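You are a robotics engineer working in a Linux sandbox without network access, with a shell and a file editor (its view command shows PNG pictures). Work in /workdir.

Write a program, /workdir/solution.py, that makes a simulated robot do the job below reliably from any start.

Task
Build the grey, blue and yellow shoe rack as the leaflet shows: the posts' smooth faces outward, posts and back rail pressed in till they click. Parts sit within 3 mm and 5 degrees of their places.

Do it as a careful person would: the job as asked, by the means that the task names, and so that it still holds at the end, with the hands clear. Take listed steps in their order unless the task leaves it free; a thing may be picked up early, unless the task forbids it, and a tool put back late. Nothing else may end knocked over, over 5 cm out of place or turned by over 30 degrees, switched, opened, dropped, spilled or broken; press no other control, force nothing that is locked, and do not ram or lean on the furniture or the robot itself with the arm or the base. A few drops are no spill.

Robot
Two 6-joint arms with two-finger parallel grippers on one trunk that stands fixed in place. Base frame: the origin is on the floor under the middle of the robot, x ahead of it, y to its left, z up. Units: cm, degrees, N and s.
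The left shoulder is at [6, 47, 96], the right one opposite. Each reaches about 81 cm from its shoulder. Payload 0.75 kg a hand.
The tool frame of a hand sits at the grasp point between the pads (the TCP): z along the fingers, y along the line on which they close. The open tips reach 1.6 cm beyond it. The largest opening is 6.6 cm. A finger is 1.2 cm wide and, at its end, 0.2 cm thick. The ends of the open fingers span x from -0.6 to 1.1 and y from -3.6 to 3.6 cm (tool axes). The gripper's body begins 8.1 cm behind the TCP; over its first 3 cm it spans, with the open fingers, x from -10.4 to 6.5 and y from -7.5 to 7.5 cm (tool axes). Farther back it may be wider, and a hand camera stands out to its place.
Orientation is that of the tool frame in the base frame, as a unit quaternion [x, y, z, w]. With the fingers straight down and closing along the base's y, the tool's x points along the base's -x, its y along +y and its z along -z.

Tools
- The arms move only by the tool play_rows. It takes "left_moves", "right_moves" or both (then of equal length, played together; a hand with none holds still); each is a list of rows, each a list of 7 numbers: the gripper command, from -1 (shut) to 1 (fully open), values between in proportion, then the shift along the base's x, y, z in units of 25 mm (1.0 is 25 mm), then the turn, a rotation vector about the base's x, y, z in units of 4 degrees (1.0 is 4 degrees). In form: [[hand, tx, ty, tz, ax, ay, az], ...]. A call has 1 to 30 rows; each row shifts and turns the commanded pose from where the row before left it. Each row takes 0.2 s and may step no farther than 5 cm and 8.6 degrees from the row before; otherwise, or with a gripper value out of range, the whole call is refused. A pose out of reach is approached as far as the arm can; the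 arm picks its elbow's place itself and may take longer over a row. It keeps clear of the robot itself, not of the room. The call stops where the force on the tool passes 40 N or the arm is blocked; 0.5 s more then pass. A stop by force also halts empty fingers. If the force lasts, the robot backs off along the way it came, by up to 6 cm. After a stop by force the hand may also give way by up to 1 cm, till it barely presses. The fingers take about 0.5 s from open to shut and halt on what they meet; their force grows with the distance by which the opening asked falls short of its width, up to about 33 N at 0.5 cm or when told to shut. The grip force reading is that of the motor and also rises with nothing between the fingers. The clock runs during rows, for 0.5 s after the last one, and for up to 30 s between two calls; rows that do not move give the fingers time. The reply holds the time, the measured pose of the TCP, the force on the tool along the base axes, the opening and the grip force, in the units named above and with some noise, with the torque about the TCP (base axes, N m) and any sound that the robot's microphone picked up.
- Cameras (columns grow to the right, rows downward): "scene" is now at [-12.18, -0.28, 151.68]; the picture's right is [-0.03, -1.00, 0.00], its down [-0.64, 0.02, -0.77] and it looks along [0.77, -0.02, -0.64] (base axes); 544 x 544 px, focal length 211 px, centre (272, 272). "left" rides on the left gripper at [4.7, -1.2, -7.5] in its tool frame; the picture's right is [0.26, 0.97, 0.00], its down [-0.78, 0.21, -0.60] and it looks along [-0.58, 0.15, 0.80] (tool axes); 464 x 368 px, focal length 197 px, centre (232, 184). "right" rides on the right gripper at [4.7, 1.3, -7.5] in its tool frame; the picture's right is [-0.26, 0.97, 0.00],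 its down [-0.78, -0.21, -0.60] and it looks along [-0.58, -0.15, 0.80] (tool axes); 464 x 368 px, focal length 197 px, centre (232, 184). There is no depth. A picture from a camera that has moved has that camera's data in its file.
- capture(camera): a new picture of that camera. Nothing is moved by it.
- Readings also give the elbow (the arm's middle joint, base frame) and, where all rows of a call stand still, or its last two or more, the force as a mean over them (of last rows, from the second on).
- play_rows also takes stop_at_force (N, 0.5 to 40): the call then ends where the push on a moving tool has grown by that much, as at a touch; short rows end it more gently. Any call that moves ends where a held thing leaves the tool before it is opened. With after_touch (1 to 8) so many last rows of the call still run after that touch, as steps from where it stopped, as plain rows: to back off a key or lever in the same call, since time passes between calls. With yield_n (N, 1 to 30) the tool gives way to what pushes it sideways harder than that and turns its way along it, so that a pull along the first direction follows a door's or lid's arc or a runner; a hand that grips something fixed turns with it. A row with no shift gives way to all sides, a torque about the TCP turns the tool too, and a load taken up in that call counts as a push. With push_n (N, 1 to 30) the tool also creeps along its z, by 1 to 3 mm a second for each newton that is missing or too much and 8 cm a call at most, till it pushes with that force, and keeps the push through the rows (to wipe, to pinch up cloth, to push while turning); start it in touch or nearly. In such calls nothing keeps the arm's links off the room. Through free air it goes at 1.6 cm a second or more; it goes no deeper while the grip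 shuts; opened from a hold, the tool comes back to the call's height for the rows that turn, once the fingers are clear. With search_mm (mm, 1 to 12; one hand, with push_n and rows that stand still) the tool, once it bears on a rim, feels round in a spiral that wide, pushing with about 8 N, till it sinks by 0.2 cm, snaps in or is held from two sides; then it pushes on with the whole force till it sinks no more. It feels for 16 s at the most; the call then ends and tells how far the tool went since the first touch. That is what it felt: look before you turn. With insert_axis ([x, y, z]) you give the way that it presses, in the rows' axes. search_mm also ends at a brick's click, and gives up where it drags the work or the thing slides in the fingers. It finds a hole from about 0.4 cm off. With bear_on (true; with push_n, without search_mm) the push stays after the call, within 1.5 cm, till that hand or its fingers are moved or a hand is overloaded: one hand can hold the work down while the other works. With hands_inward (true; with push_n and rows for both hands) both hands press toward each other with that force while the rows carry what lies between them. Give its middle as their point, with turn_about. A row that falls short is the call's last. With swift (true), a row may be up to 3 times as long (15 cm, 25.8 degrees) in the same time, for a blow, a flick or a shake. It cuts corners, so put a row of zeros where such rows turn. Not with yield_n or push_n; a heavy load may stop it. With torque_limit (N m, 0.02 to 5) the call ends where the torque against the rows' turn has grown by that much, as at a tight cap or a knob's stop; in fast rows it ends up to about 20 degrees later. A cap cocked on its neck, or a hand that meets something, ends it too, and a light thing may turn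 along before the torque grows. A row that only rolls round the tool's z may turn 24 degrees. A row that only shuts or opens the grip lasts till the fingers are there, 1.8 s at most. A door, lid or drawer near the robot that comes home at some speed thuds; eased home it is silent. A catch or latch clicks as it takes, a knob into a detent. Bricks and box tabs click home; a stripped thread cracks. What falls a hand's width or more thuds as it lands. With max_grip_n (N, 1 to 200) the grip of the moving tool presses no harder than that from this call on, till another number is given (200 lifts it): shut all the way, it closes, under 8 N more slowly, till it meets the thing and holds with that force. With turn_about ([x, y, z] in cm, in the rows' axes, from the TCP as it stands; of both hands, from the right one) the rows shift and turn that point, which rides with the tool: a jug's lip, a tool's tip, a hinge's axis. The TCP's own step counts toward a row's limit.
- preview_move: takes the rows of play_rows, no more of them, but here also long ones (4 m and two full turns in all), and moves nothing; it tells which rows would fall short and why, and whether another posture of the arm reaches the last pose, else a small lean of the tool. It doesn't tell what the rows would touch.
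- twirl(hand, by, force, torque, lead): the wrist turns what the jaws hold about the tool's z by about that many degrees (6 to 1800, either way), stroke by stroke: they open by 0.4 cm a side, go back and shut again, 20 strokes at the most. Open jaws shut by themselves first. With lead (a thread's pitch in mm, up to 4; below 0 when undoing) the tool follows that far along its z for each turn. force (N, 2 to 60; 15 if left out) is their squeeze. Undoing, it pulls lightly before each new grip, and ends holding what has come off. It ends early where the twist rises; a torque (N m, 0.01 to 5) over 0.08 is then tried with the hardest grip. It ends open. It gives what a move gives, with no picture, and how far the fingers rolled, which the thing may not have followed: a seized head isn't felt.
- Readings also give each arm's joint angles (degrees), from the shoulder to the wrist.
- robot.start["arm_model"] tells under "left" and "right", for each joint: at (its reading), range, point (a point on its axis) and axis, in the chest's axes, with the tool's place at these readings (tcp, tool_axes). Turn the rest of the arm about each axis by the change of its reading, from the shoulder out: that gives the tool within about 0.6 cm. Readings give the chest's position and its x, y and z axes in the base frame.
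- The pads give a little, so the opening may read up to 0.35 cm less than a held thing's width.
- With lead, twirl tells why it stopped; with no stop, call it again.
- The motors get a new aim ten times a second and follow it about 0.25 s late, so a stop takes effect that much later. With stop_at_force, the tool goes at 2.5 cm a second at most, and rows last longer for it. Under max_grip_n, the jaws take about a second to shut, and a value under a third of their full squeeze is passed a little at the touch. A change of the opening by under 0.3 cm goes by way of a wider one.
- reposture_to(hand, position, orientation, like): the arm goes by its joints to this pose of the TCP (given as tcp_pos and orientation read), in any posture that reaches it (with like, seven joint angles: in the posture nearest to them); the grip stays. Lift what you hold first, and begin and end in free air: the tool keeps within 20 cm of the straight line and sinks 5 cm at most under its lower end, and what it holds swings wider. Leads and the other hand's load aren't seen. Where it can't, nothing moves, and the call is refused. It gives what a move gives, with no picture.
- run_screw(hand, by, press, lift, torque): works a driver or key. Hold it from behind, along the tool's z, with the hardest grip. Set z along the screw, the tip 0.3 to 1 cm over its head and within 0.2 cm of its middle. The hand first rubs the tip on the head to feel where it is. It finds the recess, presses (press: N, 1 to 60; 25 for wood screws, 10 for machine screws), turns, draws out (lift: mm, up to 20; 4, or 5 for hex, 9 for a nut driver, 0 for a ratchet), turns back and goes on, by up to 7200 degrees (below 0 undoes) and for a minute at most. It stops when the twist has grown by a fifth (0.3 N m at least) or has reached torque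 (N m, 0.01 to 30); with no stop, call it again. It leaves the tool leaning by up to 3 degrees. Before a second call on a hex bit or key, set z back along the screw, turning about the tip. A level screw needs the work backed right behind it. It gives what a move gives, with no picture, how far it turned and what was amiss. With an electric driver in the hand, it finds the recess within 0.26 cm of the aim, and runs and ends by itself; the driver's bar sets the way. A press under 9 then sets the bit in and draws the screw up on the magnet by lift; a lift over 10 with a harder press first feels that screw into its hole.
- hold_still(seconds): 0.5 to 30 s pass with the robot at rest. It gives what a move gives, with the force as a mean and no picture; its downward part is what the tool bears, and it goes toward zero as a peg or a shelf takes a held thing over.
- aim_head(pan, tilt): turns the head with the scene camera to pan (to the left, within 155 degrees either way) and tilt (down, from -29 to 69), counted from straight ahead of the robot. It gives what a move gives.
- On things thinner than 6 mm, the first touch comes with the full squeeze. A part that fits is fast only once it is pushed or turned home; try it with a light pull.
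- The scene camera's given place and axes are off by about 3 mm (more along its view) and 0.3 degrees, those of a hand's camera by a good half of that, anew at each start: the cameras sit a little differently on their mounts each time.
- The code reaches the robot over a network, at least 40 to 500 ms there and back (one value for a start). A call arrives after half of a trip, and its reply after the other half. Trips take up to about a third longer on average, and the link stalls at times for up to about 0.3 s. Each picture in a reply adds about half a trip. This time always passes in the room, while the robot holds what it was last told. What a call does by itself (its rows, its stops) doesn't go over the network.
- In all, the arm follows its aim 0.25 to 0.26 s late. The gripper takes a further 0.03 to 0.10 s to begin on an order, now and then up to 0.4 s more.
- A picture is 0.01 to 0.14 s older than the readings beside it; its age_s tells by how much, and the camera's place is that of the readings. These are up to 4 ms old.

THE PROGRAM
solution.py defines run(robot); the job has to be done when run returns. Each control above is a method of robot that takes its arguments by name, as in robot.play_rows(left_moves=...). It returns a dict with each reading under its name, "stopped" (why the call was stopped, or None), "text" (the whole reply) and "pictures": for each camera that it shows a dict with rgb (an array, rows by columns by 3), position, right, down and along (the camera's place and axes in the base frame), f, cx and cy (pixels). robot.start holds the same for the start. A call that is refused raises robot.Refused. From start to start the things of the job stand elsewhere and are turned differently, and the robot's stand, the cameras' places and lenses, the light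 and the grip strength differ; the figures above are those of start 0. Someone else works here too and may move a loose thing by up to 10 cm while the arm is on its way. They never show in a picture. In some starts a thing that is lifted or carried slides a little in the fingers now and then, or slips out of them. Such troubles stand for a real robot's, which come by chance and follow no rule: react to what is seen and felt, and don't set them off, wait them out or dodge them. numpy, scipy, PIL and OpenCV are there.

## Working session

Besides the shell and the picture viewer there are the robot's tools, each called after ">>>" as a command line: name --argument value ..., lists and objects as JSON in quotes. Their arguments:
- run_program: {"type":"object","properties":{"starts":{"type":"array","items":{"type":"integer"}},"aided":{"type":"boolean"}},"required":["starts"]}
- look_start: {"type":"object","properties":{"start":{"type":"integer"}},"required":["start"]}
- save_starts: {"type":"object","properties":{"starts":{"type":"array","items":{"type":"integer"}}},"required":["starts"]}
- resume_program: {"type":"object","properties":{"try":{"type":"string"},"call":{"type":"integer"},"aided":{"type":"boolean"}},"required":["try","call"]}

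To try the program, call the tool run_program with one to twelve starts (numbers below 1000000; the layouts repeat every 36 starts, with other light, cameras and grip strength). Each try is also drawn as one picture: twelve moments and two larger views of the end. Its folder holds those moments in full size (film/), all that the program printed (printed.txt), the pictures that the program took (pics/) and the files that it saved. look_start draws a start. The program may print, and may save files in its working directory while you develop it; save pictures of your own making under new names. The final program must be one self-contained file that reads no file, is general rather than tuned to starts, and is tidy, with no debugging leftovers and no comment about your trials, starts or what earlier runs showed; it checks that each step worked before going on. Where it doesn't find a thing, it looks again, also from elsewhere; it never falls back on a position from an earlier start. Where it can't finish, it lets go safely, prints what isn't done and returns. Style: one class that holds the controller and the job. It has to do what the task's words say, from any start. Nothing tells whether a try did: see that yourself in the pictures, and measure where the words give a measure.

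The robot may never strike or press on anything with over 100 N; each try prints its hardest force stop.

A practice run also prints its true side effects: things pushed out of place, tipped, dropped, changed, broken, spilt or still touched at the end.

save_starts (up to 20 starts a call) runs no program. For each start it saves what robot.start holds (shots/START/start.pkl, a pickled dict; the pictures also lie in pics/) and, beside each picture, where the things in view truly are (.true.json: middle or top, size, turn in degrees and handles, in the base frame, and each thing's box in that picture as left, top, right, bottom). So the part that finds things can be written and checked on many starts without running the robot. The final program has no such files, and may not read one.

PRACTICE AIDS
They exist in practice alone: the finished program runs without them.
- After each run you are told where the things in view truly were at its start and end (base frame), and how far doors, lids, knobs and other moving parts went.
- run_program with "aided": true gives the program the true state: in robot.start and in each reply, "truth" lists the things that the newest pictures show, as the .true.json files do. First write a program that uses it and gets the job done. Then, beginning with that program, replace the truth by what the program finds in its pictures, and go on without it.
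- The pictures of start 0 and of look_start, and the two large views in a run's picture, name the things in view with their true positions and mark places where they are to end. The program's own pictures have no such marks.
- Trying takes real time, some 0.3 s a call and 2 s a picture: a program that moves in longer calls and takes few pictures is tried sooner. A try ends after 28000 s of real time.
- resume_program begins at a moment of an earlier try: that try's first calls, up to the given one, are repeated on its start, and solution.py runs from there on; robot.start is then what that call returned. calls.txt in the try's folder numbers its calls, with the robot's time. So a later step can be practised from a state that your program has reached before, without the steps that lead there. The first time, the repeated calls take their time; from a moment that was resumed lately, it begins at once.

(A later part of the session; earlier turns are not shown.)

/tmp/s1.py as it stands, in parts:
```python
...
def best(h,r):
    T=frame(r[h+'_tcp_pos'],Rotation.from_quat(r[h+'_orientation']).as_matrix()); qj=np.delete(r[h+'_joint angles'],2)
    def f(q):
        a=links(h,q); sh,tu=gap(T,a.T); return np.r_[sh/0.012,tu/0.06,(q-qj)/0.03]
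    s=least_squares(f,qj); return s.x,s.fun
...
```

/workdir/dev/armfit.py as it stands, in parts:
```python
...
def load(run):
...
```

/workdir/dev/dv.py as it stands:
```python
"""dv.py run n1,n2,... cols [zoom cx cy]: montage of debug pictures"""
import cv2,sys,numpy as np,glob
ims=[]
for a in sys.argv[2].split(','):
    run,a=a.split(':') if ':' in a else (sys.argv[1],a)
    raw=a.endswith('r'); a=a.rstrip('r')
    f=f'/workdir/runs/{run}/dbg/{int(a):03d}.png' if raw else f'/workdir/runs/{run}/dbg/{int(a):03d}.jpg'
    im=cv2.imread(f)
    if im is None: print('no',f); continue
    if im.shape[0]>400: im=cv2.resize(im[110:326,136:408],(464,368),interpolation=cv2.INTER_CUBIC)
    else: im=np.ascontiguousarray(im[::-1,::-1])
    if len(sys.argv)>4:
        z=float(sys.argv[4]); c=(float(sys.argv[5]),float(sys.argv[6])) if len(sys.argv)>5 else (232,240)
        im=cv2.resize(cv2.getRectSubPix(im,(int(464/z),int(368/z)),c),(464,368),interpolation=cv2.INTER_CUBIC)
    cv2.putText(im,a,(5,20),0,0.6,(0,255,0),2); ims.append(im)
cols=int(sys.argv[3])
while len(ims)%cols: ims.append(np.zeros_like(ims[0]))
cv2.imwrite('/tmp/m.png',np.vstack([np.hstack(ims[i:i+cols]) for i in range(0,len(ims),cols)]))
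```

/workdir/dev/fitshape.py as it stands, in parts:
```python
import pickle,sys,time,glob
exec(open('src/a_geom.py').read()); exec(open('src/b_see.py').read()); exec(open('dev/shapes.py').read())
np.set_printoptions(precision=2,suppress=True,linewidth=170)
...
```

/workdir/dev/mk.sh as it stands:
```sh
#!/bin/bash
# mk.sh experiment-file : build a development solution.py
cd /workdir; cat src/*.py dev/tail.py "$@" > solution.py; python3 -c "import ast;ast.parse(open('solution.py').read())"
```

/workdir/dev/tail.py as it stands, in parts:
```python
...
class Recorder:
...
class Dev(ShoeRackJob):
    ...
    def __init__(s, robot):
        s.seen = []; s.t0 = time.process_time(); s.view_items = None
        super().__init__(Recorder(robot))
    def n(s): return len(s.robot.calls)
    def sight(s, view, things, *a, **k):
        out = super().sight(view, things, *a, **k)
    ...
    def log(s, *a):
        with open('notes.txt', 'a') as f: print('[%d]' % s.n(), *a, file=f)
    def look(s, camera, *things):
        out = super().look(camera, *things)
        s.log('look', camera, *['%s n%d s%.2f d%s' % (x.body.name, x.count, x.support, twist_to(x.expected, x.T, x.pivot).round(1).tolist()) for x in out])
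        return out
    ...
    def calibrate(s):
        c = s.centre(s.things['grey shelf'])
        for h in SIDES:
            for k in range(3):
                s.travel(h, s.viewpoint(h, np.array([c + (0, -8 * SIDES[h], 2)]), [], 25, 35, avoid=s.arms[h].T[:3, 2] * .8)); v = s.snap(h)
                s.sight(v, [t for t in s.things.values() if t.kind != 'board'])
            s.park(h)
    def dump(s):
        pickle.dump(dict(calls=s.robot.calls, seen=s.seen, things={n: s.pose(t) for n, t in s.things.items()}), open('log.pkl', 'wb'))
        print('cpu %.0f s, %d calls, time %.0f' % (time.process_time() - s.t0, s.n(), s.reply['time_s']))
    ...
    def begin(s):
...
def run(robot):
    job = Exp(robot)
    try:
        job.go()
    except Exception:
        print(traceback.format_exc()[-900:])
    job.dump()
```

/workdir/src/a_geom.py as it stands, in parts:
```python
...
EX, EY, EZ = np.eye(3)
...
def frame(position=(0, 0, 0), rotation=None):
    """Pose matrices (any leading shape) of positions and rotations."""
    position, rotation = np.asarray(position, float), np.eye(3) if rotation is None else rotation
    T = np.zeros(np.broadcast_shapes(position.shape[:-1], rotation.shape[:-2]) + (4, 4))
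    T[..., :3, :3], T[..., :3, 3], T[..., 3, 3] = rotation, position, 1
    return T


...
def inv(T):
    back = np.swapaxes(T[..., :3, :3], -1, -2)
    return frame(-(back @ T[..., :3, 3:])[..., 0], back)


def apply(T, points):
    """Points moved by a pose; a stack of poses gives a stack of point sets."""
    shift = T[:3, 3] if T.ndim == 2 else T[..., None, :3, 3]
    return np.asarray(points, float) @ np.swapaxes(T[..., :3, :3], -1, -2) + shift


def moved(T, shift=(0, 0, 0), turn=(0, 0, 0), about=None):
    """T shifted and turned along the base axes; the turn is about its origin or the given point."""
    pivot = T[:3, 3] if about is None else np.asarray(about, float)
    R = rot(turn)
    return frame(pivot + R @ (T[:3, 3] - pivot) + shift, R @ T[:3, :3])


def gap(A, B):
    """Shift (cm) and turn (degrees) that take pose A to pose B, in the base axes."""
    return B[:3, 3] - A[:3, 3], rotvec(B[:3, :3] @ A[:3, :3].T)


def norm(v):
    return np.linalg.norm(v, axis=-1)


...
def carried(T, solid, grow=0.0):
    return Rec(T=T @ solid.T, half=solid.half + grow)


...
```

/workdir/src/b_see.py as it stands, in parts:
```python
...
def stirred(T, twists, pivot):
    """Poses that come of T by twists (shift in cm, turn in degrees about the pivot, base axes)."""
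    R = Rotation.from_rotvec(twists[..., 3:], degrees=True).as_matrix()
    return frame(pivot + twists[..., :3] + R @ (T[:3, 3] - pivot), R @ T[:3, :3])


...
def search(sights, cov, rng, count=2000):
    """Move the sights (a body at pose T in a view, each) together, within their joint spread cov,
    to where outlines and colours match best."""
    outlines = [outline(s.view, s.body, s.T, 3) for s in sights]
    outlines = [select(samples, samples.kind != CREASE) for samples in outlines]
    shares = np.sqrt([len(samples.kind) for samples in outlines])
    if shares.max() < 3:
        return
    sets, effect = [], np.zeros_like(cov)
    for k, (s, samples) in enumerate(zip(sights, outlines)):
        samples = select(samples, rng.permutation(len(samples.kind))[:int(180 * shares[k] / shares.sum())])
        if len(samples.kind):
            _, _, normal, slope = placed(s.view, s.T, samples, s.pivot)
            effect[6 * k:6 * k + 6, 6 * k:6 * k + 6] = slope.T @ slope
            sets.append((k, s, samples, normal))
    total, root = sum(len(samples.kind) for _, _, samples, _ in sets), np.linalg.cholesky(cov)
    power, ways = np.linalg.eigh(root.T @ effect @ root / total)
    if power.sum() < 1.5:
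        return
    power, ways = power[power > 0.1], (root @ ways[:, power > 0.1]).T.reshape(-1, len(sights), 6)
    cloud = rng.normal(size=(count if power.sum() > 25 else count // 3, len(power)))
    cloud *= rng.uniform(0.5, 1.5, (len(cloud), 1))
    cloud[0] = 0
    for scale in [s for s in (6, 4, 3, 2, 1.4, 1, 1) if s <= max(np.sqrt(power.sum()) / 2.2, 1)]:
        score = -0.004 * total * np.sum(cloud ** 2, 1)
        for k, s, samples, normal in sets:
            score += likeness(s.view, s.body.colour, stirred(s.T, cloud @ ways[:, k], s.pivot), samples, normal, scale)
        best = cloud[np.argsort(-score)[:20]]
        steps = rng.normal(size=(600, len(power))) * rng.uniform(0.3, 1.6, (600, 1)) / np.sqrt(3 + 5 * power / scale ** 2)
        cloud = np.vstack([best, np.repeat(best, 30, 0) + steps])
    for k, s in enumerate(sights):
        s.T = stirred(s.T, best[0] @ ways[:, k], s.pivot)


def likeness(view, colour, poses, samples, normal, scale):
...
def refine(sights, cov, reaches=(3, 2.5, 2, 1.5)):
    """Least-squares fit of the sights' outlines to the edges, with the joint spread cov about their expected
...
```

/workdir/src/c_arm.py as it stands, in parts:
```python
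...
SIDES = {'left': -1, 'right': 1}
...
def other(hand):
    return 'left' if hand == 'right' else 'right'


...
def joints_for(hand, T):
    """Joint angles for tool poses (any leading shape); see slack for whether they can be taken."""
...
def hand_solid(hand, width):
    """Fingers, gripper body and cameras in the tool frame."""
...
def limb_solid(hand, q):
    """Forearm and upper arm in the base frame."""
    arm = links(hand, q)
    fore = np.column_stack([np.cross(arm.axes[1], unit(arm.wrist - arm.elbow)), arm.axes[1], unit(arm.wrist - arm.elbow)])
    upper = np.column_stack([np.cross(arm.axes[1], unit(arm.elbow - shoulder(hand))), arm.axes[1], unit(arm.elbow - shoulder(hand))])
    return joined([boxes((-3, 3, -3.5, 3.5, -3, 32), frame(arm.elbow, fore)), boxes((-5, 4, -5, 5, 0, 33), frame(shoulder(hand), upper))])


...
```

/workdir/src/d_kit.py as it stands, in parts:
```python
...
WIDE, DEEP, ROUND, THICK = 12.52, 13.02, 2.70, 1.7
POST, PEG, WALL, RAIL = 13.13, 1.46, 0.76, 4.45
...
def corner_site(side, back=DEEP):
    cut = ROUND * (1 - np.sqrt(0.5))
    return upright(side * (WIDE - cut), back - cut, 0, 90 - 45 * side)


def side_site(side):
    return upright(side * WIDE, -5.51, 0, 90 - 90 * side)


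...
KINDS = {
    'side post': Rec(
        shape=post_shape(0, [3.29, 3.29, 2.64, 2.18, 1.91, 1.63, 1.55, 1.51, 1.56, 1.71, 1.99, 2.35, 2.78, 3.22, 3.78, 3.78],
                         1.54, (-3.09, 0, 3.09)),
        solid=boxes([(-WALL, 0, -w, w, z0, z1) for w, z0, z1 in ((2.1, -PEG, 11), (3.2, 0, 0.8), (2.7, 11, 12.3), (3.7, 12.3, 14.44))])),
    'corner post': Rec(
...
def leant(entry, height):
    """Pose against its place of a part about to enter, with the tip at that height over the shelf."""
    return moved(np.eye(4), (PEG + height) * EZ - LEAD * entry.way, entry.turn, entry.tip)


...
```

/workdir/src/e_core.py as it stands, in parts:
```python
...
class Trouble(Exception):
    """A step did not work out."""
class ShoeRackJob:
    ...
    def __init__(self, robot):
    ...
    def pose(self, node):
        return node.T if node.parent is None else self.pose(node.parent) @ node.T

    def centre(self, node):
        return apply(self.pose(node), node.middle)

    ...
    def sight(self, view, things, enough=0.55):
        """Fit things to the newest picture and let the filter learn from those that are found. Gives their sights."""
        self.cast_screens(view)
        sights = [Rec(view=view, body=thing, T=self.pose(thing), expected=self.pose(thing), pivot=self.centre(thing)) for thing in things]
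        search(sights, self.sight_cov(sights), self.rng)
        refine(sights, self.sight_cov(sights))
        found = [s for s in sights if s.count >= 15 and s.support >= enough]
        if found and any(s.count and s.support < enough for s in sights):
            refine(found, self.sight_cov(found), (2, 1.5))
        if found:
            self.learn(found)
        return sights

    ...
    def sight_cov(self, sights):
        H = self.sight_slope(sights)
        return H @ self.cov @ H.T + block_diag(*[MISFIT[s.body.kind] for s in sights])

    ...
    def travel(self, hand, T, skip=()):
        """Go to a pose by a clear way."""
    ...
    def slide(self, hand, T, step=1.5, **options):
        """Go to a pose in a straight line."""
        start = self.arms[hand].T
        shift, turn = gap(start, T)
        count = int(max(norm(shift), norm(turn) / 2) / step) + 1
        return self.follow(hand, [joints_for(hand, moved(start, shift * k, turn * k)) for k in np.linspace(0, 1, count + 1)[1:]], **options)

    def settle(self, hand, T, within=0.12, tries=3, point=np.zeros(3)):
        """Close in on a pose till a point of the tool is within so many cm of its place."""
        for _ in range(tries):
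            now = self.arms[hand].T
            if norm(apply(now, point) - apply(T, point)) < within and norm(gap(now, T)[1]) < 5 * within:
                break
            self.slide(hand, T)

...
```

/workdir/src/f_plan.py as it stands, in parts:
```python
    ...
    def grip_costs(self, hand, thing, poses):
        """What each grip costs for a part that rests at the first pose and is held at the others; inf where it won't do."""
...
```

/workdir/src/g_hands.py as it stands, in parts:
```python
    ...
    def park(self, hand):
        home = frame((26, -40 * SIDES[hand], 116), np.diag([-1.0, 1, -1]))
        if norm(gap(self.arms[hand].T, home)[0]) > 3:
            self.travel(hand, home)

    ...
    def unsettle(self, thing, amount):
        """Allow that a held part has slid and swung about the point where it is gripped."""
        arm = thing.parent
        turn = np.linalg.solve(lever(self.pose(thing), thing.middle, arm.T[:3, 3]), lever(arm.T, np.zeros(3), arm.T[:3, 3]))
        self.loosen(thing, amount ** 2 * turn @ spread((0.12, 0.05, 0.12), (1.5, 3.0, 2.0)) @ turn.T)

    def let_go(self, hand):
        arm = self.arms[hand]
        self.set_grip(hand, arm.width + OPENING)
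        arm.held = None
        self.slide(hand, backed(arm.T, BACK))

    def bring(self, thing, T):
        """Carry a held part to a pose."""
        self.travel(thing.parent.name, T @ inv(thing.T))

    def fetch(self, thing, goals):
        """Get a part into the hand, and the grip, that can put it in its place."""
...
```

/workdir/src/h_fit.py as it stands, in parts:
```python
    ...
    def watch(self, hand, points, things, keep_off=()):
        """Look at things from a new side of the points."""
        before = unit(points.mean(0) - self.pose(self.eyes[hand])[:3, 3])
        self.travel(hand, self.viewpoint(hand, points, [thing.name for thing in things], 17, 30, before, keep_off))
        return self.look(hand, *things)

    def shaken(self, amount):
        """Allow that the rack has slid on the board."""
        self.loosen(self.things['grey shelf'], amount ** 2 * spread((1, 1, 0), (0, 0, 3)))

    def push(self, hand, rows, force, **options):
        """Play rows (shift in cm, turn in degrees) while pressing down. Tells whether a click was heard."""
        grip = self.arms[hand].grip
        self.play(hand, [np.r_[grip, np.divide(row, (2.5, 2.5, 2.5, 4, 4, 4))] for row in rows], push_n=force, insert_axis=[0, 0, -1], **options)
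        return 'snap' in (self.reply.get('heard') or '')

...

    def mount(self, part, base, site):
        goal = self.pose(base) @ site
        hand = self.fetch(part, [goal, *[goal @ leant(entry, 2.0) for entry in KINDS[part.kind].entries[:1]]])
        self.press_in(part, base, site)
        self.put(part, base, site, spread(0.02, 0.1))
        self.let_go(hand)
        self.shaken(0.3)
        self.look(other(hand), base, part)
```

```bash
cd /workdir; cat > /tmp/pu.py <<'E'
import pickle,sys,numpy as np
from scipy.spatial.transform import Rotation as R
np.set_printoptions(precision=2,suppress=True,linewidth=200)
L=pickle.load(open(f'runs/{sys.argv[1]}/log.pkl','rb'))['calls']
last=None
for i,(n,k,r) in enumerate(L):
    if 'push_n' in k and int(sys.argv[2])<=i+1<=int(sys.argv[3]):
        h='left' if 'left_moves' in k else 'right'; rows=np.array(k[h+'_moves'])
        R0=R.from_quat(last[h+'_orientation']); R1=R.from_quat(r[h+'_orientation']); p=np.array(k.get('turn_about',[0,0,0]))
        a=np.array(last[h+'_tcp_pos'])+p; b=np.array(r[h+'_tcp_pos'])+(R1*R0.inv()).apply(p)
        print(i+1,h,k['push_n'],'z',R0.as_matrix()[:,2],'cmd',rows[:,1:4].sum(0)*2.5,'got-cmd',b-a-rows[:,1:4].sum(0)*2.5,'F',last[h+'_ft_force'],r[h+'_ft_force'],r.get('heard'))
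    if 'left_tcp_pos' in r: last=r
E
python3 /tmp/pu.py 019_start3 0 400;  python3 /tmp/pu.py 019_start30 255 400
```

```text
41 right 3 z [-0.06  0.32 -0.94] cmd [ 0.62 -0.71  0.  ] got-cmd [ 0.19 -0.23 -1.53] F [-3.9, -4.2, 2.0] [-6.2, -9.6, 6.1] snap
62 right 3 z [-0.21 -0.1  -0.97] cmd [ 0.64  0.61 -0.  ] got-cmd [ 0.04 -0.15 -1.36] F [1.4, 1.5, 3.9] [0.7, 0.5, 6.0] snap
101 right 3 z [ 0.14  0.99 -0.09] cmd [-0.86 -0.8   0.  ] got-cmd [0.4  0.32 0.07] F [-8.3, -3.8, 5.0] [-1.7, -0.9, 7.0] None
108 right 3 z [ 0.13  0.99 -0.1 ] cmd [-0.75 -0.66  0.  ] got-cmd [0.64 0.34 0.04] F [-6.9, -4.9, 5.0] [-4.2, -1.3, 7.6] None
115 right 3 z [ 0.14  0.98 -0.1 ] cmd [-0.77 -0.61  0.  ] got-cmd [0.57 0.34 0.05] F [-7.5, -3.8, 4.9] [-3.3, -0.4, 7.0] None
124 right 3 z [ 0.14  0.99 -0.09] cmd [-0.7  -0.64  0.  ] got-cmd [0.61 0.43 0.06] F [-7.8, -3.8, 5.3] [0.4, 1.0, 6.6] None
131 right 3 z [ 0.15  0.98 -0.12] cmd [-0.76 -0.53  0.  ] got-cmd [ 0.68  0.47 -0.  ] F [-7.3, -3.9, 4.9] [0.2, 0.0, 6.1] None
138 right 3 z [ 0.15  0.98 -0.1 ] cmd [-0.84 -0.66  0.  ] got-cmd [0.42 0.45 0.04] F [-6.3, -3.5, 4.0] [-3.8, -2.5, 8.5] None
148 right 3 z [ 0.15  0.98 -0.12] cmd [-0.77 -0.54  0.  ] got-cmd [0.65 0.39 0.06] F [-6.1, -3.5, 3.3] [1.7, 1.3, 5.5] None
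155 right 3 z [ 0.14  0.98 -0.12] cmd [-0.78 -0.77  0.  ] got-cmd [ 0.36  0.47 -1.56] F [-5.5, -3.5, 3.8] [-4.9, -1.6, 6.9] None
163 right 3 z [ 0.15  0.98 -0.13] cmd [-0.73 -0.57  0.  ] got-cmd [0.53 0.4  0.05] F [-6.7, -3.9, 4.7] [-3.3, -0.7, 6.4] None
172 right 3 z [ 0.16  0.98 -0.15] cmd [-0.93 -0.63  0.  ] got-cmd [ 0.71  0.25 -0.18] F [-7.4, -4.3, 3.7] [-3.0, -1.8, 7.3] None
180 right 3 z [ 0.18  0.96 -0.21] cmd [-0.95 -0.61  0.  ] got-cmd [ 0.4   0.27 -0.41] F [-1.8, -0.2, 3.5] [-2.4, -2.2, 5.3] None
188 right 3 z [ 0.18  0.96 -0.21] cmd [-0.88 -0.7   0.  ] got-cmd [ 0.52  0.39 -0.16] F [-6.5, -2.7, 3.7] [-2.5, -1.1, 5.9] None
197 right 3 z [ 0.18  0.96 -0.2 ] cmd [-0.52 -0.58  0.  ] got-cmd [0.34 0.69 0.01] F [-7.1, -3.6, 4.9] [-0.5, 1.0, 6.3] None
205 right 3 z [ 0.18  0.97 -0.19] cmd [-1.05 -0.72  0.  ] got-cmd [ 0.42  0.29 -0.06] F [1.6, 0.3, 2.6] [-1.4, -0.3, 7.1] None
212 right 3 z [ 0.16  0.96 -0.22] cmd [-0.55 -0.57  0.  ] got-cmd [ 0.35  0.62 -1.39] F [-7.0, -4.1, 3.7] [-1.4, 1.0, 5.7] snap
272 right 3 z [ 0.36 -0.18 -0.92] cmd [-0.81  0.75 -0.  ] got-cmd [ 0.07 -0.2  -1.36] F [-1.3, 0.2, 2.4] [-4.1, -1.3, 2.8] snap
261 right 3 z [ 0.14 -0.14 -0.98] cmd [-0.63  0.68 -0.  ] got-cmd [ 0.05 -0.15 -0.62] F [0.6, 0.8, 2.7] [-7.5, -4.2, 5.6] None
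263 right 12 z [-0.01  0.02 -1.  ] cmd [0. 0. 0.] got-cmd [ 0.89  0.06 -0.21] F [-7.5, -4.2, 5.6] [2.5, 0.6, 12.7] None
269 right 3 z [ 0.22 -0.14 -0.96] cmd [-0.76  0.77 -0.  ] got-cmd [-0.12  0.07 -0.69] F [0.0, -0.4, 3.5] [-6.7, -3.2, 5.4] None
271 right 12 z [ 0.07  0.03 -1.  ] cmd [0. 0. 0.] got-cmd [ 0.94  0.11 -0.17] F [-6.7, -3.2, 5.4] [4.4, 0.4, 14.0] None
277 right 3 z [ 0.29 -0.15 -0.95] cmd [-0.75  0.74 -0.  ] got-cmd [-0.12 -0.   -0.6 ] F [0.6, 0.2, 3.2] [-4.7, -4.8, 6.7] None
279 right 12 z [ 0.15  0.02 -0.99] cmd [0. 0. 0.] got-cmd [ 0.94  0.21 -0.18] F [-4.7, -4.8, 6.7] [5.4, 0.8, 14.5] None
286 right 3 z [ 0.35 -0.16 -0.92] cmd [-0.45  0.72 -0.  ] got-cmd [ 0.43 -0.15 -0.5 ] F [-0.2, -0.5, 2.1] [2.8, 2.0, 6.3] None
288 right 12 z [ 0.22 -0.   -0.98] cmd [0. 0. 0.] got-cmd [ 0.55  0.19 -0.13] F [2.8, 2.0, 6.3] [3.3, 1.2, 14.1] None
295 right 3 z [ 0.38 -0.17 -0.91] cmd [-0.88  0.8  -0.  ] got-cmd [ 0.66 -0.13  0.16] F [1.7, 2.7, 3.1] [1.3, 0.5, 5.4] None
302 right 3 z [ 0.38 -0.17 -0.91] cmd [-0.79  0.64 -0.  ] got-cmd [-0.21  0.19 -1.16] F [1.6, 0.1, 3.0] [-0.1, 0.3, 6.7] None
304 right 12 z [ 0.24  0.   -0.97] cmd [0. 0. 0.] got-cmd [ 0.27  0.16 -0.09] F [-0.1, 0.3, 6.7] [-6.8, -4.9, 14.4] snap
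```

```bash
cd /workdir; grep look runs/019_start3/notes.txt | sed -n '14,24p' | cut -c1-170; python3 dev/dv.py 019_start3 102,125,127,149,198,206 3
```

```text
[98] look left grey shelf n72 s0.98 d[0.0, -0.1, 0.1, -0.1, -0.0, 0.0] grey side post 1 n123 s0.88 d[0.0, 0.0, 0.0, 0.4, -0.2, 0.1]
[102] look left grey shelf n58 s0.97 d[0.1, -0.0, -0.0, 0.0, 0.0, 0.1] grey side post 1 n118 s0.93 d[0.0, -0.0, 0.0, 0.3, -0.5, -0.1]
[105] look left grey shelf n53 s0.83 d[-0.0, -0.1, 0.0, -0.1, -0.0, -0.2] grey side post 1 n131 s0.88 d[0.0, 0.1, 0.0, 0.1, -0.2, -0.1]
[109] look left grey shelf n55 s0.95 d[-0.1, -0.0, -0.0, -0.0, 0.0, -0.2] grey side post 1 n115 s0.96 d[0.0, -0.0, 0.0, 0.3, 0.1, 0.0]
[112] look left grey shelf n39 s1.00 d[-0.0, -0.0, 0.0, -0.1, -0.0, -0.1] grey side post 1 n128 s0.84 d[0.0, 0.0, 0.0, 0.1, -0.2, -0.4]
[116] look left grey shelf n52 s0.90 d[0.0, 0.0, -0.0, 0.0, 0.0, 0.2] grey side post 1 n116 s0.93 d[-0.0, -0.0, 0.0, -0.0, 0.2, 0.2]
[120] look left grey shelf n116 s0.87 d[-0.1, -0.0, 0.0, -0.1, 0.1, 0.0] grey side post 1 n326 s0.84 d[-0.0, 0.1, -0.1, -0.5, 0.5, -0.1]
[125] look left grey shelf n85 s0.83 d[-0.3, -0.6, 0.0, 0.0, -0.0, 0.1] grey side post 1 n301 s0.67 d[0.0, 0.2, 0.0, 2.9, -0.6, 0.1]
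[128] look left grey shelf n100 s0.89 d[-0.0, 0.0, -0.0, 0.0, 0.0, 0.0] grey side post 1 n316 s0.77 d[0.0, -0.0, 0.1, -1.9, 0.1, 0.1]
[132] look left grey shelf n91 s0.84 d[-0.0, -0.0, -0.0, 0.0, -0.0, 0.0] grey side post 1 n294 s0.77 d[0.0, 0.0, 0.0, 1.1, -0.5, 0.4]
[135] look left grey shelf n108 s0.84 d[-0.0, 0.0, -0.0, 0.0, -0.0, -0.0] grey side post 1 n310 s0.86 d[-0.0, -0.1, -0.0, -1.7, 1.0, -0.4]
no /workdir/runs/019_start3/dbg/127.jpg[ WARN:0@0.025] global loadsave.cpp:275 findDecoder imread_('/workdir/runs/019_start3/dbg/127.jpg'): can't open/read file: check file path/integrity
```

View /tmp/m.png

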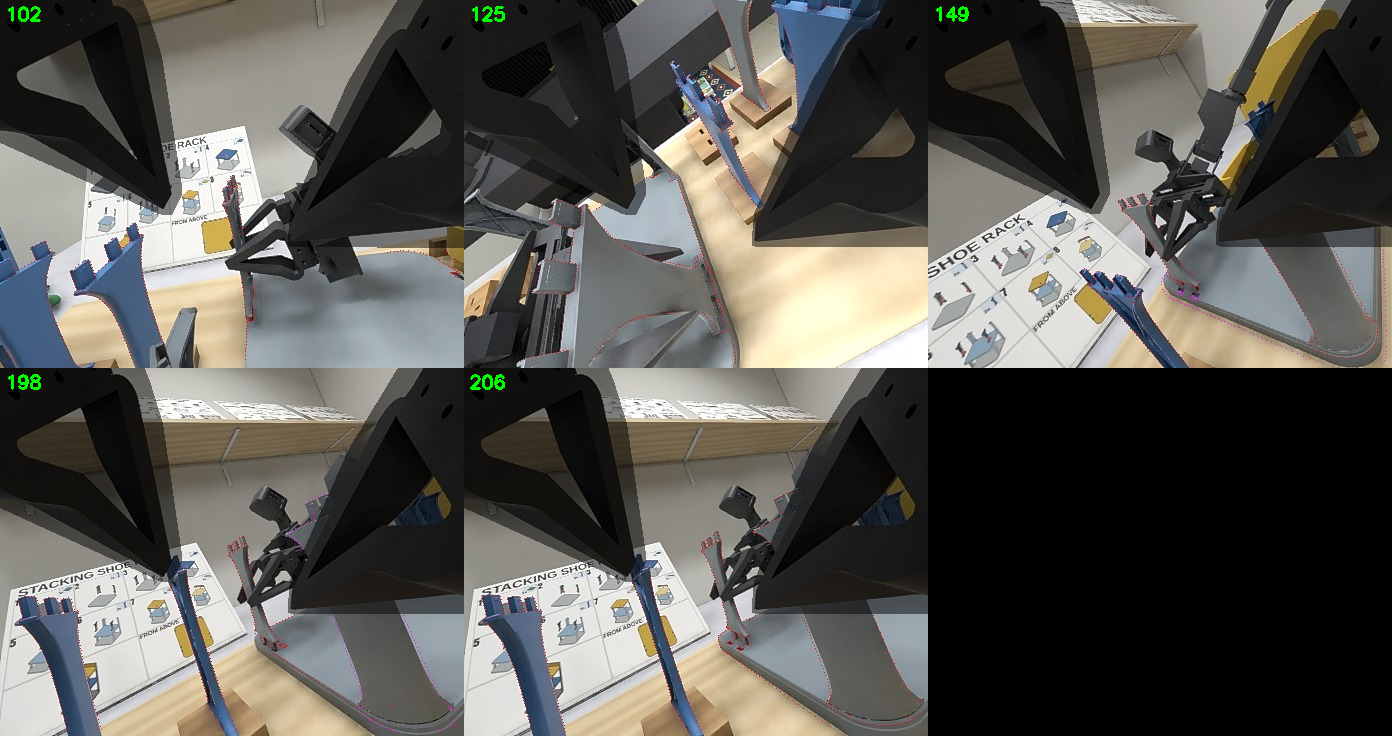

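```bash
cd /workdir; python3 - <<'E'
p='src/h_fit.py'; s=open(p).read()
a=s.index("    def push("); b=s.index("    def mount(")
s=s[:a]+'''    def push(self, hand, T, force, step):
        """Go toward a pose while pressing down. Tells whether a click was heard."""
        self.slide(hand, T, step, push_n=force, insert_axis=[0, 0, -1])
        return 'snap' in (self.reply.get('heard') or '')

    def draw_in(self, part, place, entry):
        """Draw a leaning part over the shelf till a peg drops in, then right it and press. Tells whether it clicked."""
        arm, way, hole = part.parent, place[:3, :3] @ entry.way, apply(place, entry.tip + PEG * EZ)
        tip = lambda: apply(self.pose(part), entry.tip)
        landing = min(tip()[2], hole[2] + 0.1)
        for _ in range(5):
            rest = (hole + 0.8 * way - tip()) * (1, 1, 0)
            if self.push(arm.name, moved(arm.T, rest * min(1, 0.5 / norm(rest))), 3, 0.1):
                return True
            self.log('  stroke', place[:3, :3].T @ (tip() - hole))
            if tip()[2] < landing - 0.3 or rest @ way < 0.35:
                break
        if tip()[2] > landing - 0.15:
            return False
        for force in (3, 8):
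            pivot = np.r_[tip()[:2], hole[2]]
            if self.push(arm.name, moved(arm.T, 0.05 * way, gap(self.pose(part), place)[1], pivot), force, 0.35):
                return True
            if self.push(arm.name, arm.T, force + 2, 1):
                return True
            self.log('  upright', place[:3, :3].T @ (tip() - hole))
            if not hole[2] - PEG - 0.3 < tip()[2] < hole[2] - 0.5:
                break
        return False

    def press_in(self, part, base, site):
        """Land a held part, leaning, just short of its holes and draw it in; try again till it clicks."""
        arm = part.parent
        hand, eye = arm.name, other(arm.name)
        place = lambda: self.pose(base) @ site
        entry = min(KINDS[part.kind].entries, key=lambda e: self.grip_costs(hand, part, [place(), place() @ leant(e, 0)])[part.grip])
        aim = lambda height: frame(-bias) @ place() @ leant(entry, height) @ inv(part.T)
        bias, points = np.zeros(3), apply(place(), KINDS[part.kind].telling)
        final = place() @ inv(part.T)
        keep_off = [carried(final, hand_solid(hand, arm.width)), limb_solid(hand, joints_for(hand, final))]
        self.park(eye)
        self.travel(hand, aim(2.0))
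        self.watch(eye, points, [base, part], keep_off)
        for attempt in range(15):
            self.slide(hand, aim(0.9))
            if attempt % 3 == 0:
                self.watch(eye, points, [base, part], keep_off)
            else:
                self.look(eye, base, part)
            self.settle(hand, aim(0.4), 0.15, 2, apply(part.T, entry.tip))
            self.slide(hand, aim(-0.15), 0.2)
            miss = (apply(self.pose(part), entry.tip) - apply(place() @ leant(entry, 0), entry.tip)) * (1, 1, 0)
            self.log('landed', attempt, place()[:3, :3].T @ miss)
            bias = bias + 0.5 * miss
            if norm(miss) < 0.35:
                if self.draw_in(part, place(), entry):
                    return
                self.shaken(0.4)
                self.slide(hand, moved(arm.T, (place()[2, 3] + 0.9 - apply(self.pose(part), entry.tip)[2]) * EZ), 0.5)
                self.unsettle(part, 0.7)
                self.look(eye, base, part)
        raise Trouble(f'the {part.name} does not go in')

'''+s[b:]
s=s.replace("*[goal @ leant(entry, 2.0) for entry in KINDS[part.kind].entries[:1]]])","goal @ leant(KINDS[part.kind].entries[0], 0.5)])")
s=s.replace("""        self.let_go(hand)
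        self.shaken(0.3)
""","""        self.let_go(hand)
        self.shaken(0.5)
""")
open(p,'w').write(s)

p='src/e_core.py'; s=open(p).read()
s=s.replace("""        sights = [Rec(view=view, body=thing, T=self.pose(thing), expected=self.pose(thing), pivot=self.centre(thing)) for thing in things]
        search(sights, self.sight_cov(sights), self.rng)
        refine(sights, self.sight_cov(sights))
""","""        sights, sought = ([Rec(view=view, body=thing, T=self.pose(thing), expected=self.pose(thing), pivot=self.centre(thing))
                           for thing in things] for _ in range(2))
        cov = self.sight_cov(sights)
        refine(sights, cov)
        if search(sought, cov, self.rng):
            refine(sought, cov)
            sights = max(sights, sought, key=lambda trial: sum(s.support * np.sqrt(s.count) for s in trial) * (1.04 if trial is sights else 1))
""")
open(p,'w').write(s)
p='src/b_see.py'; s=open(p).read()
s=s.replace("    if shares.max() < 3:\n        return\n","    if shares.max() < 3:\n        return False\n").replace("    if power.sum() < 1.5:\n        return\n","    if power.sum() < 1.5:\n        return False\n")
s=s.replace("        s.T = stirred(s.T, best[0] @ ways[:, k], s.pivot)\n","        s.T = stirred(s.T, best[0] @ ways[:, k], s.pivot)\n    return True\n")
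s=s.replace("to where outlines and colours match best.\"\"\"","to where outlines and colours match best. Tells whether there was room to search.\"\"\"")
open(p,'w').write(s)

p='dev/tail.py'; s=open(p).read()
s=s.replace("""        super().__init__(Recorder(robot))
    def n(s): return len(s.robot.calls)
""","""        s.states = {}; s.n0 = 0
        if s.resume:
            s.robot, s.rng = Recorder(robot), np.random.default_rng(1); s.n0 = s.resume[1]
            s.load(pickle.load(open('/workdir/runs/%s/log.pkl' % s.resume[0], 'rb'))['states'][s.resume[1]]); s.reply = robot.start
        else: super().__init__(Recorder(robot))
    resume = None
    def state(s):
        keep = {k: v for k, v in vars(s).items() if k not in ('robot', 'rng', 'seen', 't0', 'view_items', 'states', 'n0', 'reply')}
        heavy = [(n, {k: vars(n).pop(k) for k in ('shape', 'solid', 'picture') if k in vars(n)}) for n in s.nodes]
        out = pickle.dumps(keep)
        for n, h in heavy: vars(n).update(h)
        return out
    def load(s, state):
        vars(s).update(pickle.loads(state))
        for t in s.things.values(): t.shape, t.solid = KINDS[t.kind].shape, KINDS[t.kind].solid
    def mark(s, *a):
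        s.states[s.n()] = s.state(); s.log('MARK', *a)
    def n(s): return len(s.robot.calls) + s.n0
""")
s=s.replace("        out = super().look(camera, *things)\n","        s.states[-s.n() - 1] = (camera, [t.name for t in things], s.state())\n        out = super().look(camera, *things)\n")
s=s.replace("seen=s.seen, things=","seen=s.seen, states=s.states, n0=s.n0, things=")
s=s.replace("print(traceback.format_exc()[-900:])","job.log(traceback.format_exc()[-1500:]); print(traceback.format_exc().split('\\n')[-2])")
open(p,'w').write(s)
E
cat > dev/x6.py <<'E'
class Exp(Dev):
    def go(s):
        s.begin(); s.calibrate()
        T = s.things; shelf = T['grey shelf']
        for name, site in [('grey corner post 1', corner_site(1)), ('grey corner post 2', corner_site(-1)), ('grey side post 1', side_site(1)), ('grey side post 2', side_site(-1))]:
            s.mount(T[name], shelf, site); s.mark(name)
        for h in SIDES: s.park(h)
        s.mark('parked')
        blue = T['blue shelf']; site = frame((0, 0, POST + THICK))
        goal = s.pose(shelf) @ site
        hand = s.fetch(blue, [goal, frame(4 * EZ) @ goal]); eye = other(hand)
        s.mark('fetched')
        s.park(eye); s.bring(blue, frame(6 * EZ) @ goal)
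        pts = apply(goal, [(x, y, z) for x in (-12, 12) for y in (-5, 12) for z in (-3, 4)])
        s.watch(eye, pts, [shelf, blue]); s.watch(eye, pts, [shelf, blue])
        s.mark('hover')
E
cat > dev/nt.sh <<'E'
#!/bin/bash
# nt.sh run-prefix [grep -v pattern]
for r in /workdir/runs/$1*; do echo "== $(basename $r)"; grep -v -E "${2:-] look|None $}" $r/notes.txt | sed 's/{.*}//; s/  */ /g' | cut -c1-${W:-140}; done
E
chmod +x dev/nt.sh; dev/mk.sh dev/x6.py; OMP_NUM_THREADS=1 timeout 300 python3 dev/fake.py 3; tail -3 /tmp/fake/notes.txt
```

```text
Trouble: the grey corner post 1 does not go in
cpu 14 s, 158 calls, time 164
    raise Trouble(f'the {part.name} does not go in')
Trouble: the grey corner post 1 does not go in
```

>>> run_program --starts '[3,39]' --aided true

```text
start 3: the program ran to its end; ended at 490 s after 222 calls; force stops 0; side effects: gr shelf1 is still touched; picture: runs/020_start3/film.png
truly, at the start (base frame, cm): grey rack shelf middle [45.0, -10.0, 75.7], turned 84.0 degrees; grey corner post middle [34.1, -32.2, 83.1], turned -89.0 degrees; grey corner post middle [34.3, -41.2, 83.1], turned -89.0 degrees; grey side post middle [34.1, 9.6, 83.1], turned -89.0 degrees; grey side post middle [33.9, 18.6, 83.1], turned -89.0 degrees; blue rack shelf middle [40.2, 28.9, 88.0], turned 1.0 degrees; blue corner post middle [45.1, -32.0, 83.1], turned -89.0 degrees; blue corner post middle [45.3, -41.0, 83.1], turned -89.0 degrees; blue side post middle [45.1, 9.9, 83.1], turned -89.0 degrees; blue side post middle [44.9, 18.9, 83.1], turned -89.0 degrees; yellow rack shelf middle [42.1, -52.1, 88.0], turned 1.0 degrees; yellow back rail middle [55.9, -37.8, 77.9], turned -89.0 degrees; rack parts board middle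 [45.1, -11.5, 76.9], turned -89.0 degrees; green football shirt middle [39.6, 44.7, 77.0], its own corners (two of the hem, then the upper outer ends) [[36.1, 45.8, 74.1], [37.1, 51.6, 74.2], [35.2, 47.9, 76.3], [43.1, 44.7, 74.1]], the middle of its top edge [43.0, 51.1, 74.2], 21% lying open
truly, at the end (base frame, cm): grey rack shelf middle [46.8, -10.0, 75.7], turned 87.0 degrees; grey corner post middle [36.5, 0.8, 83.1], turned 87.0 degrees; grey corner post middle [35.5, -19.8, 83.1], turned 178.0 degrees; grey side post middle [52.8, 1.9, 83.1], turned 87.0 degrees; grey side post middle [51.6, -22.4, 83.1], turned -94.0 degrees; blue rack shelf middle [45.4, 5.3, 99.1], turned 12.0 degrees; blue corner post middle [45.1, -32.0, 83.1], turned -89.0 degrees; blue corner post middle [45.3, -41.0, 83.1], turned -89.0 degrees; blue side post middle [45.1, 9.9, 83.1], turned -89.0 degrees; blue side post middle [44.9, 18.9, 83.1], turned -89.0 degrees; yellow rack shelf middle [42.1, -52.1, 88.0], turned 1.0 degrees; yellow back rail middle [55.9, -37.8, 77.9], turned -89.0 degrees; rack parts board middle [45.1, -11.5, 76.9], turned -89.0 degrees; green football shirt middle [39.6, 44.7, 77.0], its own corners (two of the hem, then the upper outer ends) [[36.1, 45.8, 74.1], [37.1, 51.6, 74.2], [35.2, 47.9, 76.3], [43.1, 44.7, 74.1]], the middle of its top edge [43.0, 51.1, 74.2], 21% lying open
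<run_path>.Trouble: no way for the right arm
cpu 24 s, 222 calls, time 490

start 39: the program ran to its end; ended at 502 s after 203 calls; force stops 0; side effects: gr shelf1 is still touched; picture: runs/020_start39/film.png
truly, at the start (base frame, cm): grey rack shelf middle [45.0, -10.0, 75.7], turned 84.0 degrees; grey corner post middle [34.0, -32.2, 83.1], turned -89.0 degrees; grey corner post middle [34.3, -41.2, 83.1], turned -89.0 degrees; grey side post middle [34.1, 9.6, 83.1], turned -89.0 degrees; grey side post middle [33.9, 18.6, 83.1], turned -89.0 degrees; blue rack shelf middle [40.2, 28.9, 88.0], turned 1.0 degrees; blue corner post middle [45.0, -32.0, 83.1], turned -89.0 degrees; blue corner post middle [45.3, -41.0, 83.1], turned -89.0 degrees; blue side post middle [45.1, 9.8, 83.1], turned -89.0 degrees; blue side post middle [44.9, 18.8, 83.1], turned -89.0 degrees; yellow rack shelf middle [42.1, -52.1, 88.0], turned 1.0 degrees; yellow back rail middle [55.9, -37.8, 77.9], turned -89.0 degrees; rack parts board middle [45.1, -11.5, 76.9], turned -89.0 degrees; green football shirt middle [39.6, 44.7, 77.0], its own corners (two of the hem, then the upper outer ends) [[36.1, 45.8, 74.1], [37.1, 51.6, 74.2], [35.2, 47.9, 76.3], [43.1, 44.7, 74.1]], the middle of its top edge [43.0, 51.0, 74.2], 21% lying open
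truly, at the end (base frame, cm): grey rack shelf middle [46.1, -10.8, 75.7], turned 84.0 degrees; grey corner post middle [36.5, 0.6, 83.1], turned 86.0 degrees; grey corner post middle [34.3, -19.9, 83.1], turned 174.0 degrees; grey side post middle [52.8, 0.7, 83.1], turned 84.0 degrees; blue rack shelf middle [45.7, -11.2, 95.7], turned 86.0 degrees; blue corner post middle [45.0, -32.0, 83.1], turned -89.0 degrees; blue corner post middle [45.3, -41.0, 83.1], turned -89.0 degrees; blue side post middle [45.1, 9.8, 83.1], turned -89.0 degrees; blue side post middle [44.9, 18.8, 83.1], turned -89.0 degrees; yellow rack shelf middle [42.1, -52.1, 88.0], turned 1.0 degrees; yellow back rail middle [55.9, -37.8, 77.9], turned -89.0 degrees; rack parts board middle [45.1, -11.5, 76.9], turned -89.0 degrees; shoe rack leaflet middle [77.9, 17.0, 87.3], turned -89.0 degrees; green football shirt middle [39.6, 44.7, 77.0], its own corners (two of the hem, then the upper outer ends) [[36.1, 45.8, 74.1], [37.1, 51.6, 74.2], [35.2, 47.9, 76.3], [43.1, 44.7, 74.1]], the middle of its top edge [43.0, 51.0, 74.2], 21% lying open
cpu 16 s, 203 calls, time 501
```

```bash
cd /workdir; dev/nt.sh 020
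```

```text
== 020_start3
[21] take right grey corner post 1 [-0.4 0. 12.5] [-0. -0.17 -0.98] 0.8
[29] width 0.58
[39] landed 0 [ 0.04 -0.07 0. ]
[40] stroke [ 0.4 -0.4 -0.09]
[41] stroke [ 0.11 -0.36 -0.12]
[42] stroke [-0.38 -0.19 -0.2 ]
[43] stroke [-0.91 0.27 -0.59]
[44] play right None heard: snap
[47] MARK grey corner post 1
[48] take right grey corner post 2 [-0.4 0. 12.5] [ 0. 0. -1.] 0.8
[55] width 0.74
[65] landed 0 [-0.28 -0.04 0. ]
[66] stroke [-0.15 -0.1 0.05]
[67] stroke [-0.62 -0.12 0.01]
[68] stroke [-0.75 -0.13 -0.01]
[75] landed 1 [ 0.1 0.01 -0. ]
[76] stroke [ 0.12 0. -0.15]
[77] stroke [-0.33 0.01 -0.24]
[78] stroke [-0.71 -0.09 -0.77]
[80] upright [-1.27 0.06 -1.37]
[82] upright [-1.39 0.03 -1.43]
[89] landed 2 [ 0.01 0.19 -0. ]
[90] stroke [ 0.01 0.27 -0.74]
[91] play right None heard: snap
[94] MARK grey corner post 2
[95] take left grey side post 1 [-0.4 0. 11.8] [ 0. 0.71 -0.71] 0.8
[104] width 0.67
[106] take right grey side post 1 [-0.38 0. 6.8 ] [ 0.97 0. -0.26] 4.2
[117] width 4.05
[128] landed 0 [ 0.07 -0.09 0. ]
[129] stroke [ 0.34 -0.41 0.02]
[130] stroke [ 0.26 -0.41 -0.04]
[131] stroke [ 0.02 -0.1 -0.19]
[132] stroke [-0.32 0.2 -1.15]
[133] play right None heard: snap
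[134] play right None right hand out of reach, approached as far as the arm can: row 1 (row 1: the arm can't take that pose from this postur
[136] MARK grey side post 1
[137] take left grey side post 2 [-0.4 0. 11.8] [ 0. 0. -1.] 0.8
[146] width 0.67
[148] take right grey side post 2 [-0.38 0. 2.8 ] [ 0. -0.77 0.64] 0.8
[159] width 0.67
[161] take left grey side post 2 [-0.38 0. 6.8 ] [-1. -0. -0.] 4.2
[170] width 4.09
[172] take right grey side post 2 [-0.4 0. 11.8] [ 0. 0.26 -0.97] 0.8
[181] width 0.66
[192] landed 0 [-0.06 0.18 0. ]
[193] stroke [-0.21 0.37 -1.31]
[194] play right None heard: snap
[197] MARK grey side post 2
[199] MARK parked
[199] take left blue shelf [ 1.5 -11.42 -0.85] [0. 1. 0.] 1.7
[208] width 1.68
[211] take right blue shelf [-10.92 5. -0.85] [ 0.93 -0.37 0. ] 1.7
[221] width 1.67
[221] MARK fetched
[222] Traceback (most recent call last):
 File "solution.py", line 1500, in run
 job.go()
 ~~~~~~^^
 File "solution.py", line 1516, in go
 s.park(eye); s.bring(blue, frame(6 * EZ) @ goal)
 ~~~~~~~^^^^^^^^^^^^^^^^^^^^^^^^^^^^
 File "solution.py", line 1251, in bring
 self.travel(thing.parent.name, T @ inv(thing.T))
 ~~~~~~~~~~~^^^^^^^^^^^^^^^^^^^^^^^^^^^^^^^^^^^^^
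 File "solution.py", line 1051, in travel
 raise Trouble(f'no way for the arm')
<run_path>.Trouble: no way for the right arm

== 020_start39
[21] take right grey corner post 1 [-0.4 0. 12.5] [-0. -0.17 -0.98] 0.8
[28] width 0.62
[38] landed 0 [ 0.12 -0.48 0. ]
[43] landed 1 [-0.12 0.29 -0. ]
[44] stroke [ 0.23 0.23 -0.82]
[45] play right None heard: snap
[48] MARK grey corner post 1
[49] take right grey corner post 2 [-0.4 0. 12.5] [ 0. 0. -1.] 0.8
[56] width 0.56
[65] landed 0 [-0.07 0.04 0. ]
[66] stroke [-0.03 -0.01 -1.13]
[67] play right None heard: snap
[70] MARK grey corner post 2
[71] take left grey side post 1 [-0.4 0. 11.8] [ 0. 0.71 -0.71] 0.8
[80] width 0.69
[82] take right grey side post 1 [-0.38 0. 6.8 ] [ 0.97 0. -0.26] 4.2
[93] width 3.99
[104] landed 0 [ 0.11 -0.02 -0. ]
[105] stroke [ 0.32 -0.35 0.01]
[106] stroke [ 0.21 -0.33 -0.1 ]
[107] stroke [ 0.03 -0.13 -0.16]
[108] stroke [-0.46 0.32 -1.15]
[109] play right None heard: snap
[112] MARK grey side post 1
[113] take left grey side post 2 [-0.4 0. 11.8] [ 0. 0. -1.] 0.8
[122] width 0.7
[124] take right grey side post 2 [-0.38 0. 2.8 ] [ 0. -0.77 0.64] 0.8
[133] width 0.63
[135] take left grey side post 2 [-0.38 0. 6.8 ] [-1. -0. -0.] 4.2
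[145] width 4.08
[147] take right grey side post 2 [-0.4 0. 11.8] [ 0. 0.26 -0.97] 0.8
[158] width 0.64
[169] landed 0 [-0.04 0.04 0. ]
[170] stroke [-0.26 0.36 -1.26]
[171] play right None heard: snap
[174] MARK grey side post 2
[176] MARK parked
[176] take left blue shelf [ 1.5 -11.42 -0.85] [0. 1. 0.] 1.7
[182] width 1.69
[185] take right blue shelf [-10.92 5. -0.85] [ 0.93 -0.37 0. ] 1.7
[196] width 1.65
[196] MARK fetched
[203] MARK hover
```

```bash
cd /workdir; python3 - <<'E'
import pickle
for run in ('020_start3','020_start39','019_start30'):
    L=pickle.load(open(f'runs/{run}/log.pkl','rb'))['calls']
    seen={}
    for n,k,r in L[-45:]:
        for t in r.get('truth') or []:
            if 'grey' in t['name'] or 'blue rack' in t['name']: seen[(t['name'],round(t['centre'][1]/9))]=t
    for t in seen.values(): print({k:v for k,v in t.items() if k not in('box',)})
    print()
E
grep look runs/020_start39/notes.txt | tail -5 | cut -c1-180; ls runs/020_start39/dbg | tail -8 | tr '\n' ' '; python3 dev/dv.py 020_start39 179,188,201,203 2
```

```text
{'name': 'grey rack shelf', 'centre': [46.8, -10.0, 75.7], 'size': [25.2, 26.2, 1.7], 'yaw': 87.0, 'tilt': 0, 'foot_top_z': [74.9, 76.6]}
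{'name': 'grey corner post', 'centre': [36.5, 0.8, 83.1], 'size': [4.4, 4.4, 15.9], 'yaw': 87.0, 'tilt': 0, 'foot_top_z': [75.1, 91.0]}
{'name': 'grey corner post', 'centre': [35.5, -19.8, 83.1], 'size': [4.4, 4.4, 15.9], 'yaw': 178.0, 'tilt': 0, 'foot_top_z': [75.1, 91.0]}
{'name': 'grey side post', 'centre': [52.8, 1.9, 83.1], 'size': [0.8, 7.7, 15.9], 'yaw': 87.0, 'tilt': 0, 'foot_top_z': [75.1, 91.0]}
{'name': 'blue rack shelf', 'centre': [40.1, 28.9, 94.0], 'size': [25.2, 26.2, 1.7], 'yaw': 1.0, 'tilt': 90, 'foot_top_z': [80.8, 107.3]}
{'name': 'grey side post', 'centre': [51.6, -22.4, 83.1], 'size': [0.8, 7.7, 15.9], 'yaw': -94.0, 'tilt': 0, 'foot_top_z': [75.1, 91.0]}
{'name': 'blue rack shelf', 'centre': [45.4, 5.3, 99.1], 'size': [25.2, 26.2, 1.7], 'yaw': 12.0, 'tilt': 174, 'foot_top_z': [96.3, 101.9]}

{'name': 'grey rack shelf', 'centre': [46.1, -10.8, 75.7], 'size': [25.2, 26.2, 1.7], 'yaw': 84.0, 'tilt': 0, 'foot_top_z': [74.9, 76.6]}
{'name': 'grey corner post', 'centre': [36.5, 0.6, 83.1], 'size': [4.4, 4.4, 15.9], 'yaw': 86.0, 'tilt': 0, 'foot_top_z': [75.1, 91.0]}
{'name': 'grey corner post', 'centre': [34.3, -19.9, 83.1], 'size': [4.4, 4.4, 15.9], 'yaw': 174.0, 'tilt': 0, 'foot_top_z': [75.1, 91.0]}
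{'name': 'grey side post', 'centre': [52.8, 0.7, 83.1], 'size': [0.8, 7.7, 15.9], 'yaw': 84.0, 'tilt': 0, 'foot_top_z': [75.1, 91.0]}
{'name': 'grey side post', 'centre': [44.6, 9.0, 100.0], 'size': [0.8, 7.7, 15.9], 'yaw': 89.0, 'tilt': 67, 'foot_top_z': [94.4, 105.6]}
{'name': 'blue rack shelf', 'centre': [40.1, 28.9, 94.1], 'size': [25.2, 26.2, 1.7], 'yaw': 2.0, 'tilt': 90, 'foot_top_z': [80.9, 107.3]}
{'name': 'grey side post', 'centre': [50.2, -23.4, 83.1], 'size': [0.8, 7.7, 15.9], 'yaw': -96.0, 'tilt': 0, 'foot_top_z': [75.1, 91.0]}
{'name': 'blue rack shelf', 'centre': [50.9, 13.3, 115.0], 'size': [25.2, 26.2, 1.7], 'yaw': 97.0, 'tilt': 154, 'foot_top_z': [106.8, 123.2]}
{'name': 'blue rack shelf', 'centre': [44.6, -0.3, 99.6], 'size': [25.2, 26.2, 1.7], 'yaw': 57.0, 'tilt': 166, 'foot_top_z': [94.6, 104.7]}
{'name': 'blue rack shelf', 'centre': [45.7, -11.2, 95.7], 'size': [25.2, 26.2, 1.7], 'yaw': 86.0, 'tilt': 4, 'foot_top_z': [93.7, 97.7]}

{'name': 'grey rack shelf', 'centre': [37.3, -9.8, 75.7], 'size': [25.2, 26.2, 1.7], 'yaw': 83.0, 'tilt': 0, 'foot_top_z': [74.9, 76.6]}
{'name': 'grey corner post', 'centre': [27.7, 1.7, 83.1], 'size': [4.4, 4.4, 15.9], 'yaw': 83.0, 'tilt': 0, 'foot_top_z': [75.1, 91.0]}
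{'name': 'grey corner post', 'centre': [25.3, -18.7, 83.1], 'size': [4.4, 4.4, 15.9], 'yaw': 175.0, 'tilt': 0, 'foot_top_z': [75.1, 91.0]}
{'name': 'grey side post', 'centre': [44.0, 1.6, 83.1], 'size': [0.8, 7.7, 15.9], 'yaw': 83.0, 'tilt': 0, 'foot_top_z': [75.1, 91.0]}
{'name': 'grey side post', 'centre': [41.2, -22.5, 83.1], 'size': [0.8, 7.7, 15.9], 'yaw': -96.0, 'tilt': 0, 'foot_top_z': [75.1, 91.0]}
{'name': 'blue rack shelf', 'centre': [42.7, 30.6, 88.0], 'size': [25.2, 26.2, 1.7], 'yaw': 1.0, 'tilt': 90, 'foot_top_z': [74.9, 101.1]}
{'name': 'grey side post', 'centre': [41.4, -23.0, 85.2], 'size': [0.8, 7.7, 15.9], 'yaw': -96.0, 'tilt': 0, 'foot_top_z': [77.2, 93.1]}

[174] look left grey shelf n139 s0.80 d[0.5, 0.6, -0.0, 0.0, 0.0, 1.8] grey side post 2 n204 s0.94 d[-0.0, 0.0, 0.0, -0.0, 0.0, -0.0]
[179] look left blue shelf n206 s0.99 d[0.0, -0.1, -0.0, 0.2, -0.0, -0.1]
[188] look right blue shelf n185 s0.92 d[-0.2, -0.4, -0.1, 0.5, 0.4, -2.0]
[201] look left grey shelf n89 s0.96 d[-0.0, -0.0, -0.1, 0.1, 0.1, -0.1] blue shelf n138 s0.91 d[0.1, -0.0, -0.1, -1.0, 0.1, -0.0]
[203] look left grey shelf n53 s0.98 d[-0.0, -0.0, -0.0, 0.0, 0.0, -0.0] blue shelf n317 s0.82 d[-0.1, -0.3, 0.1, 0.4, 0.3, 1.4]
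179.jpg 179.png 188.jpg 188.png 201.jpg 201.png 203.jpg 203.png 
```

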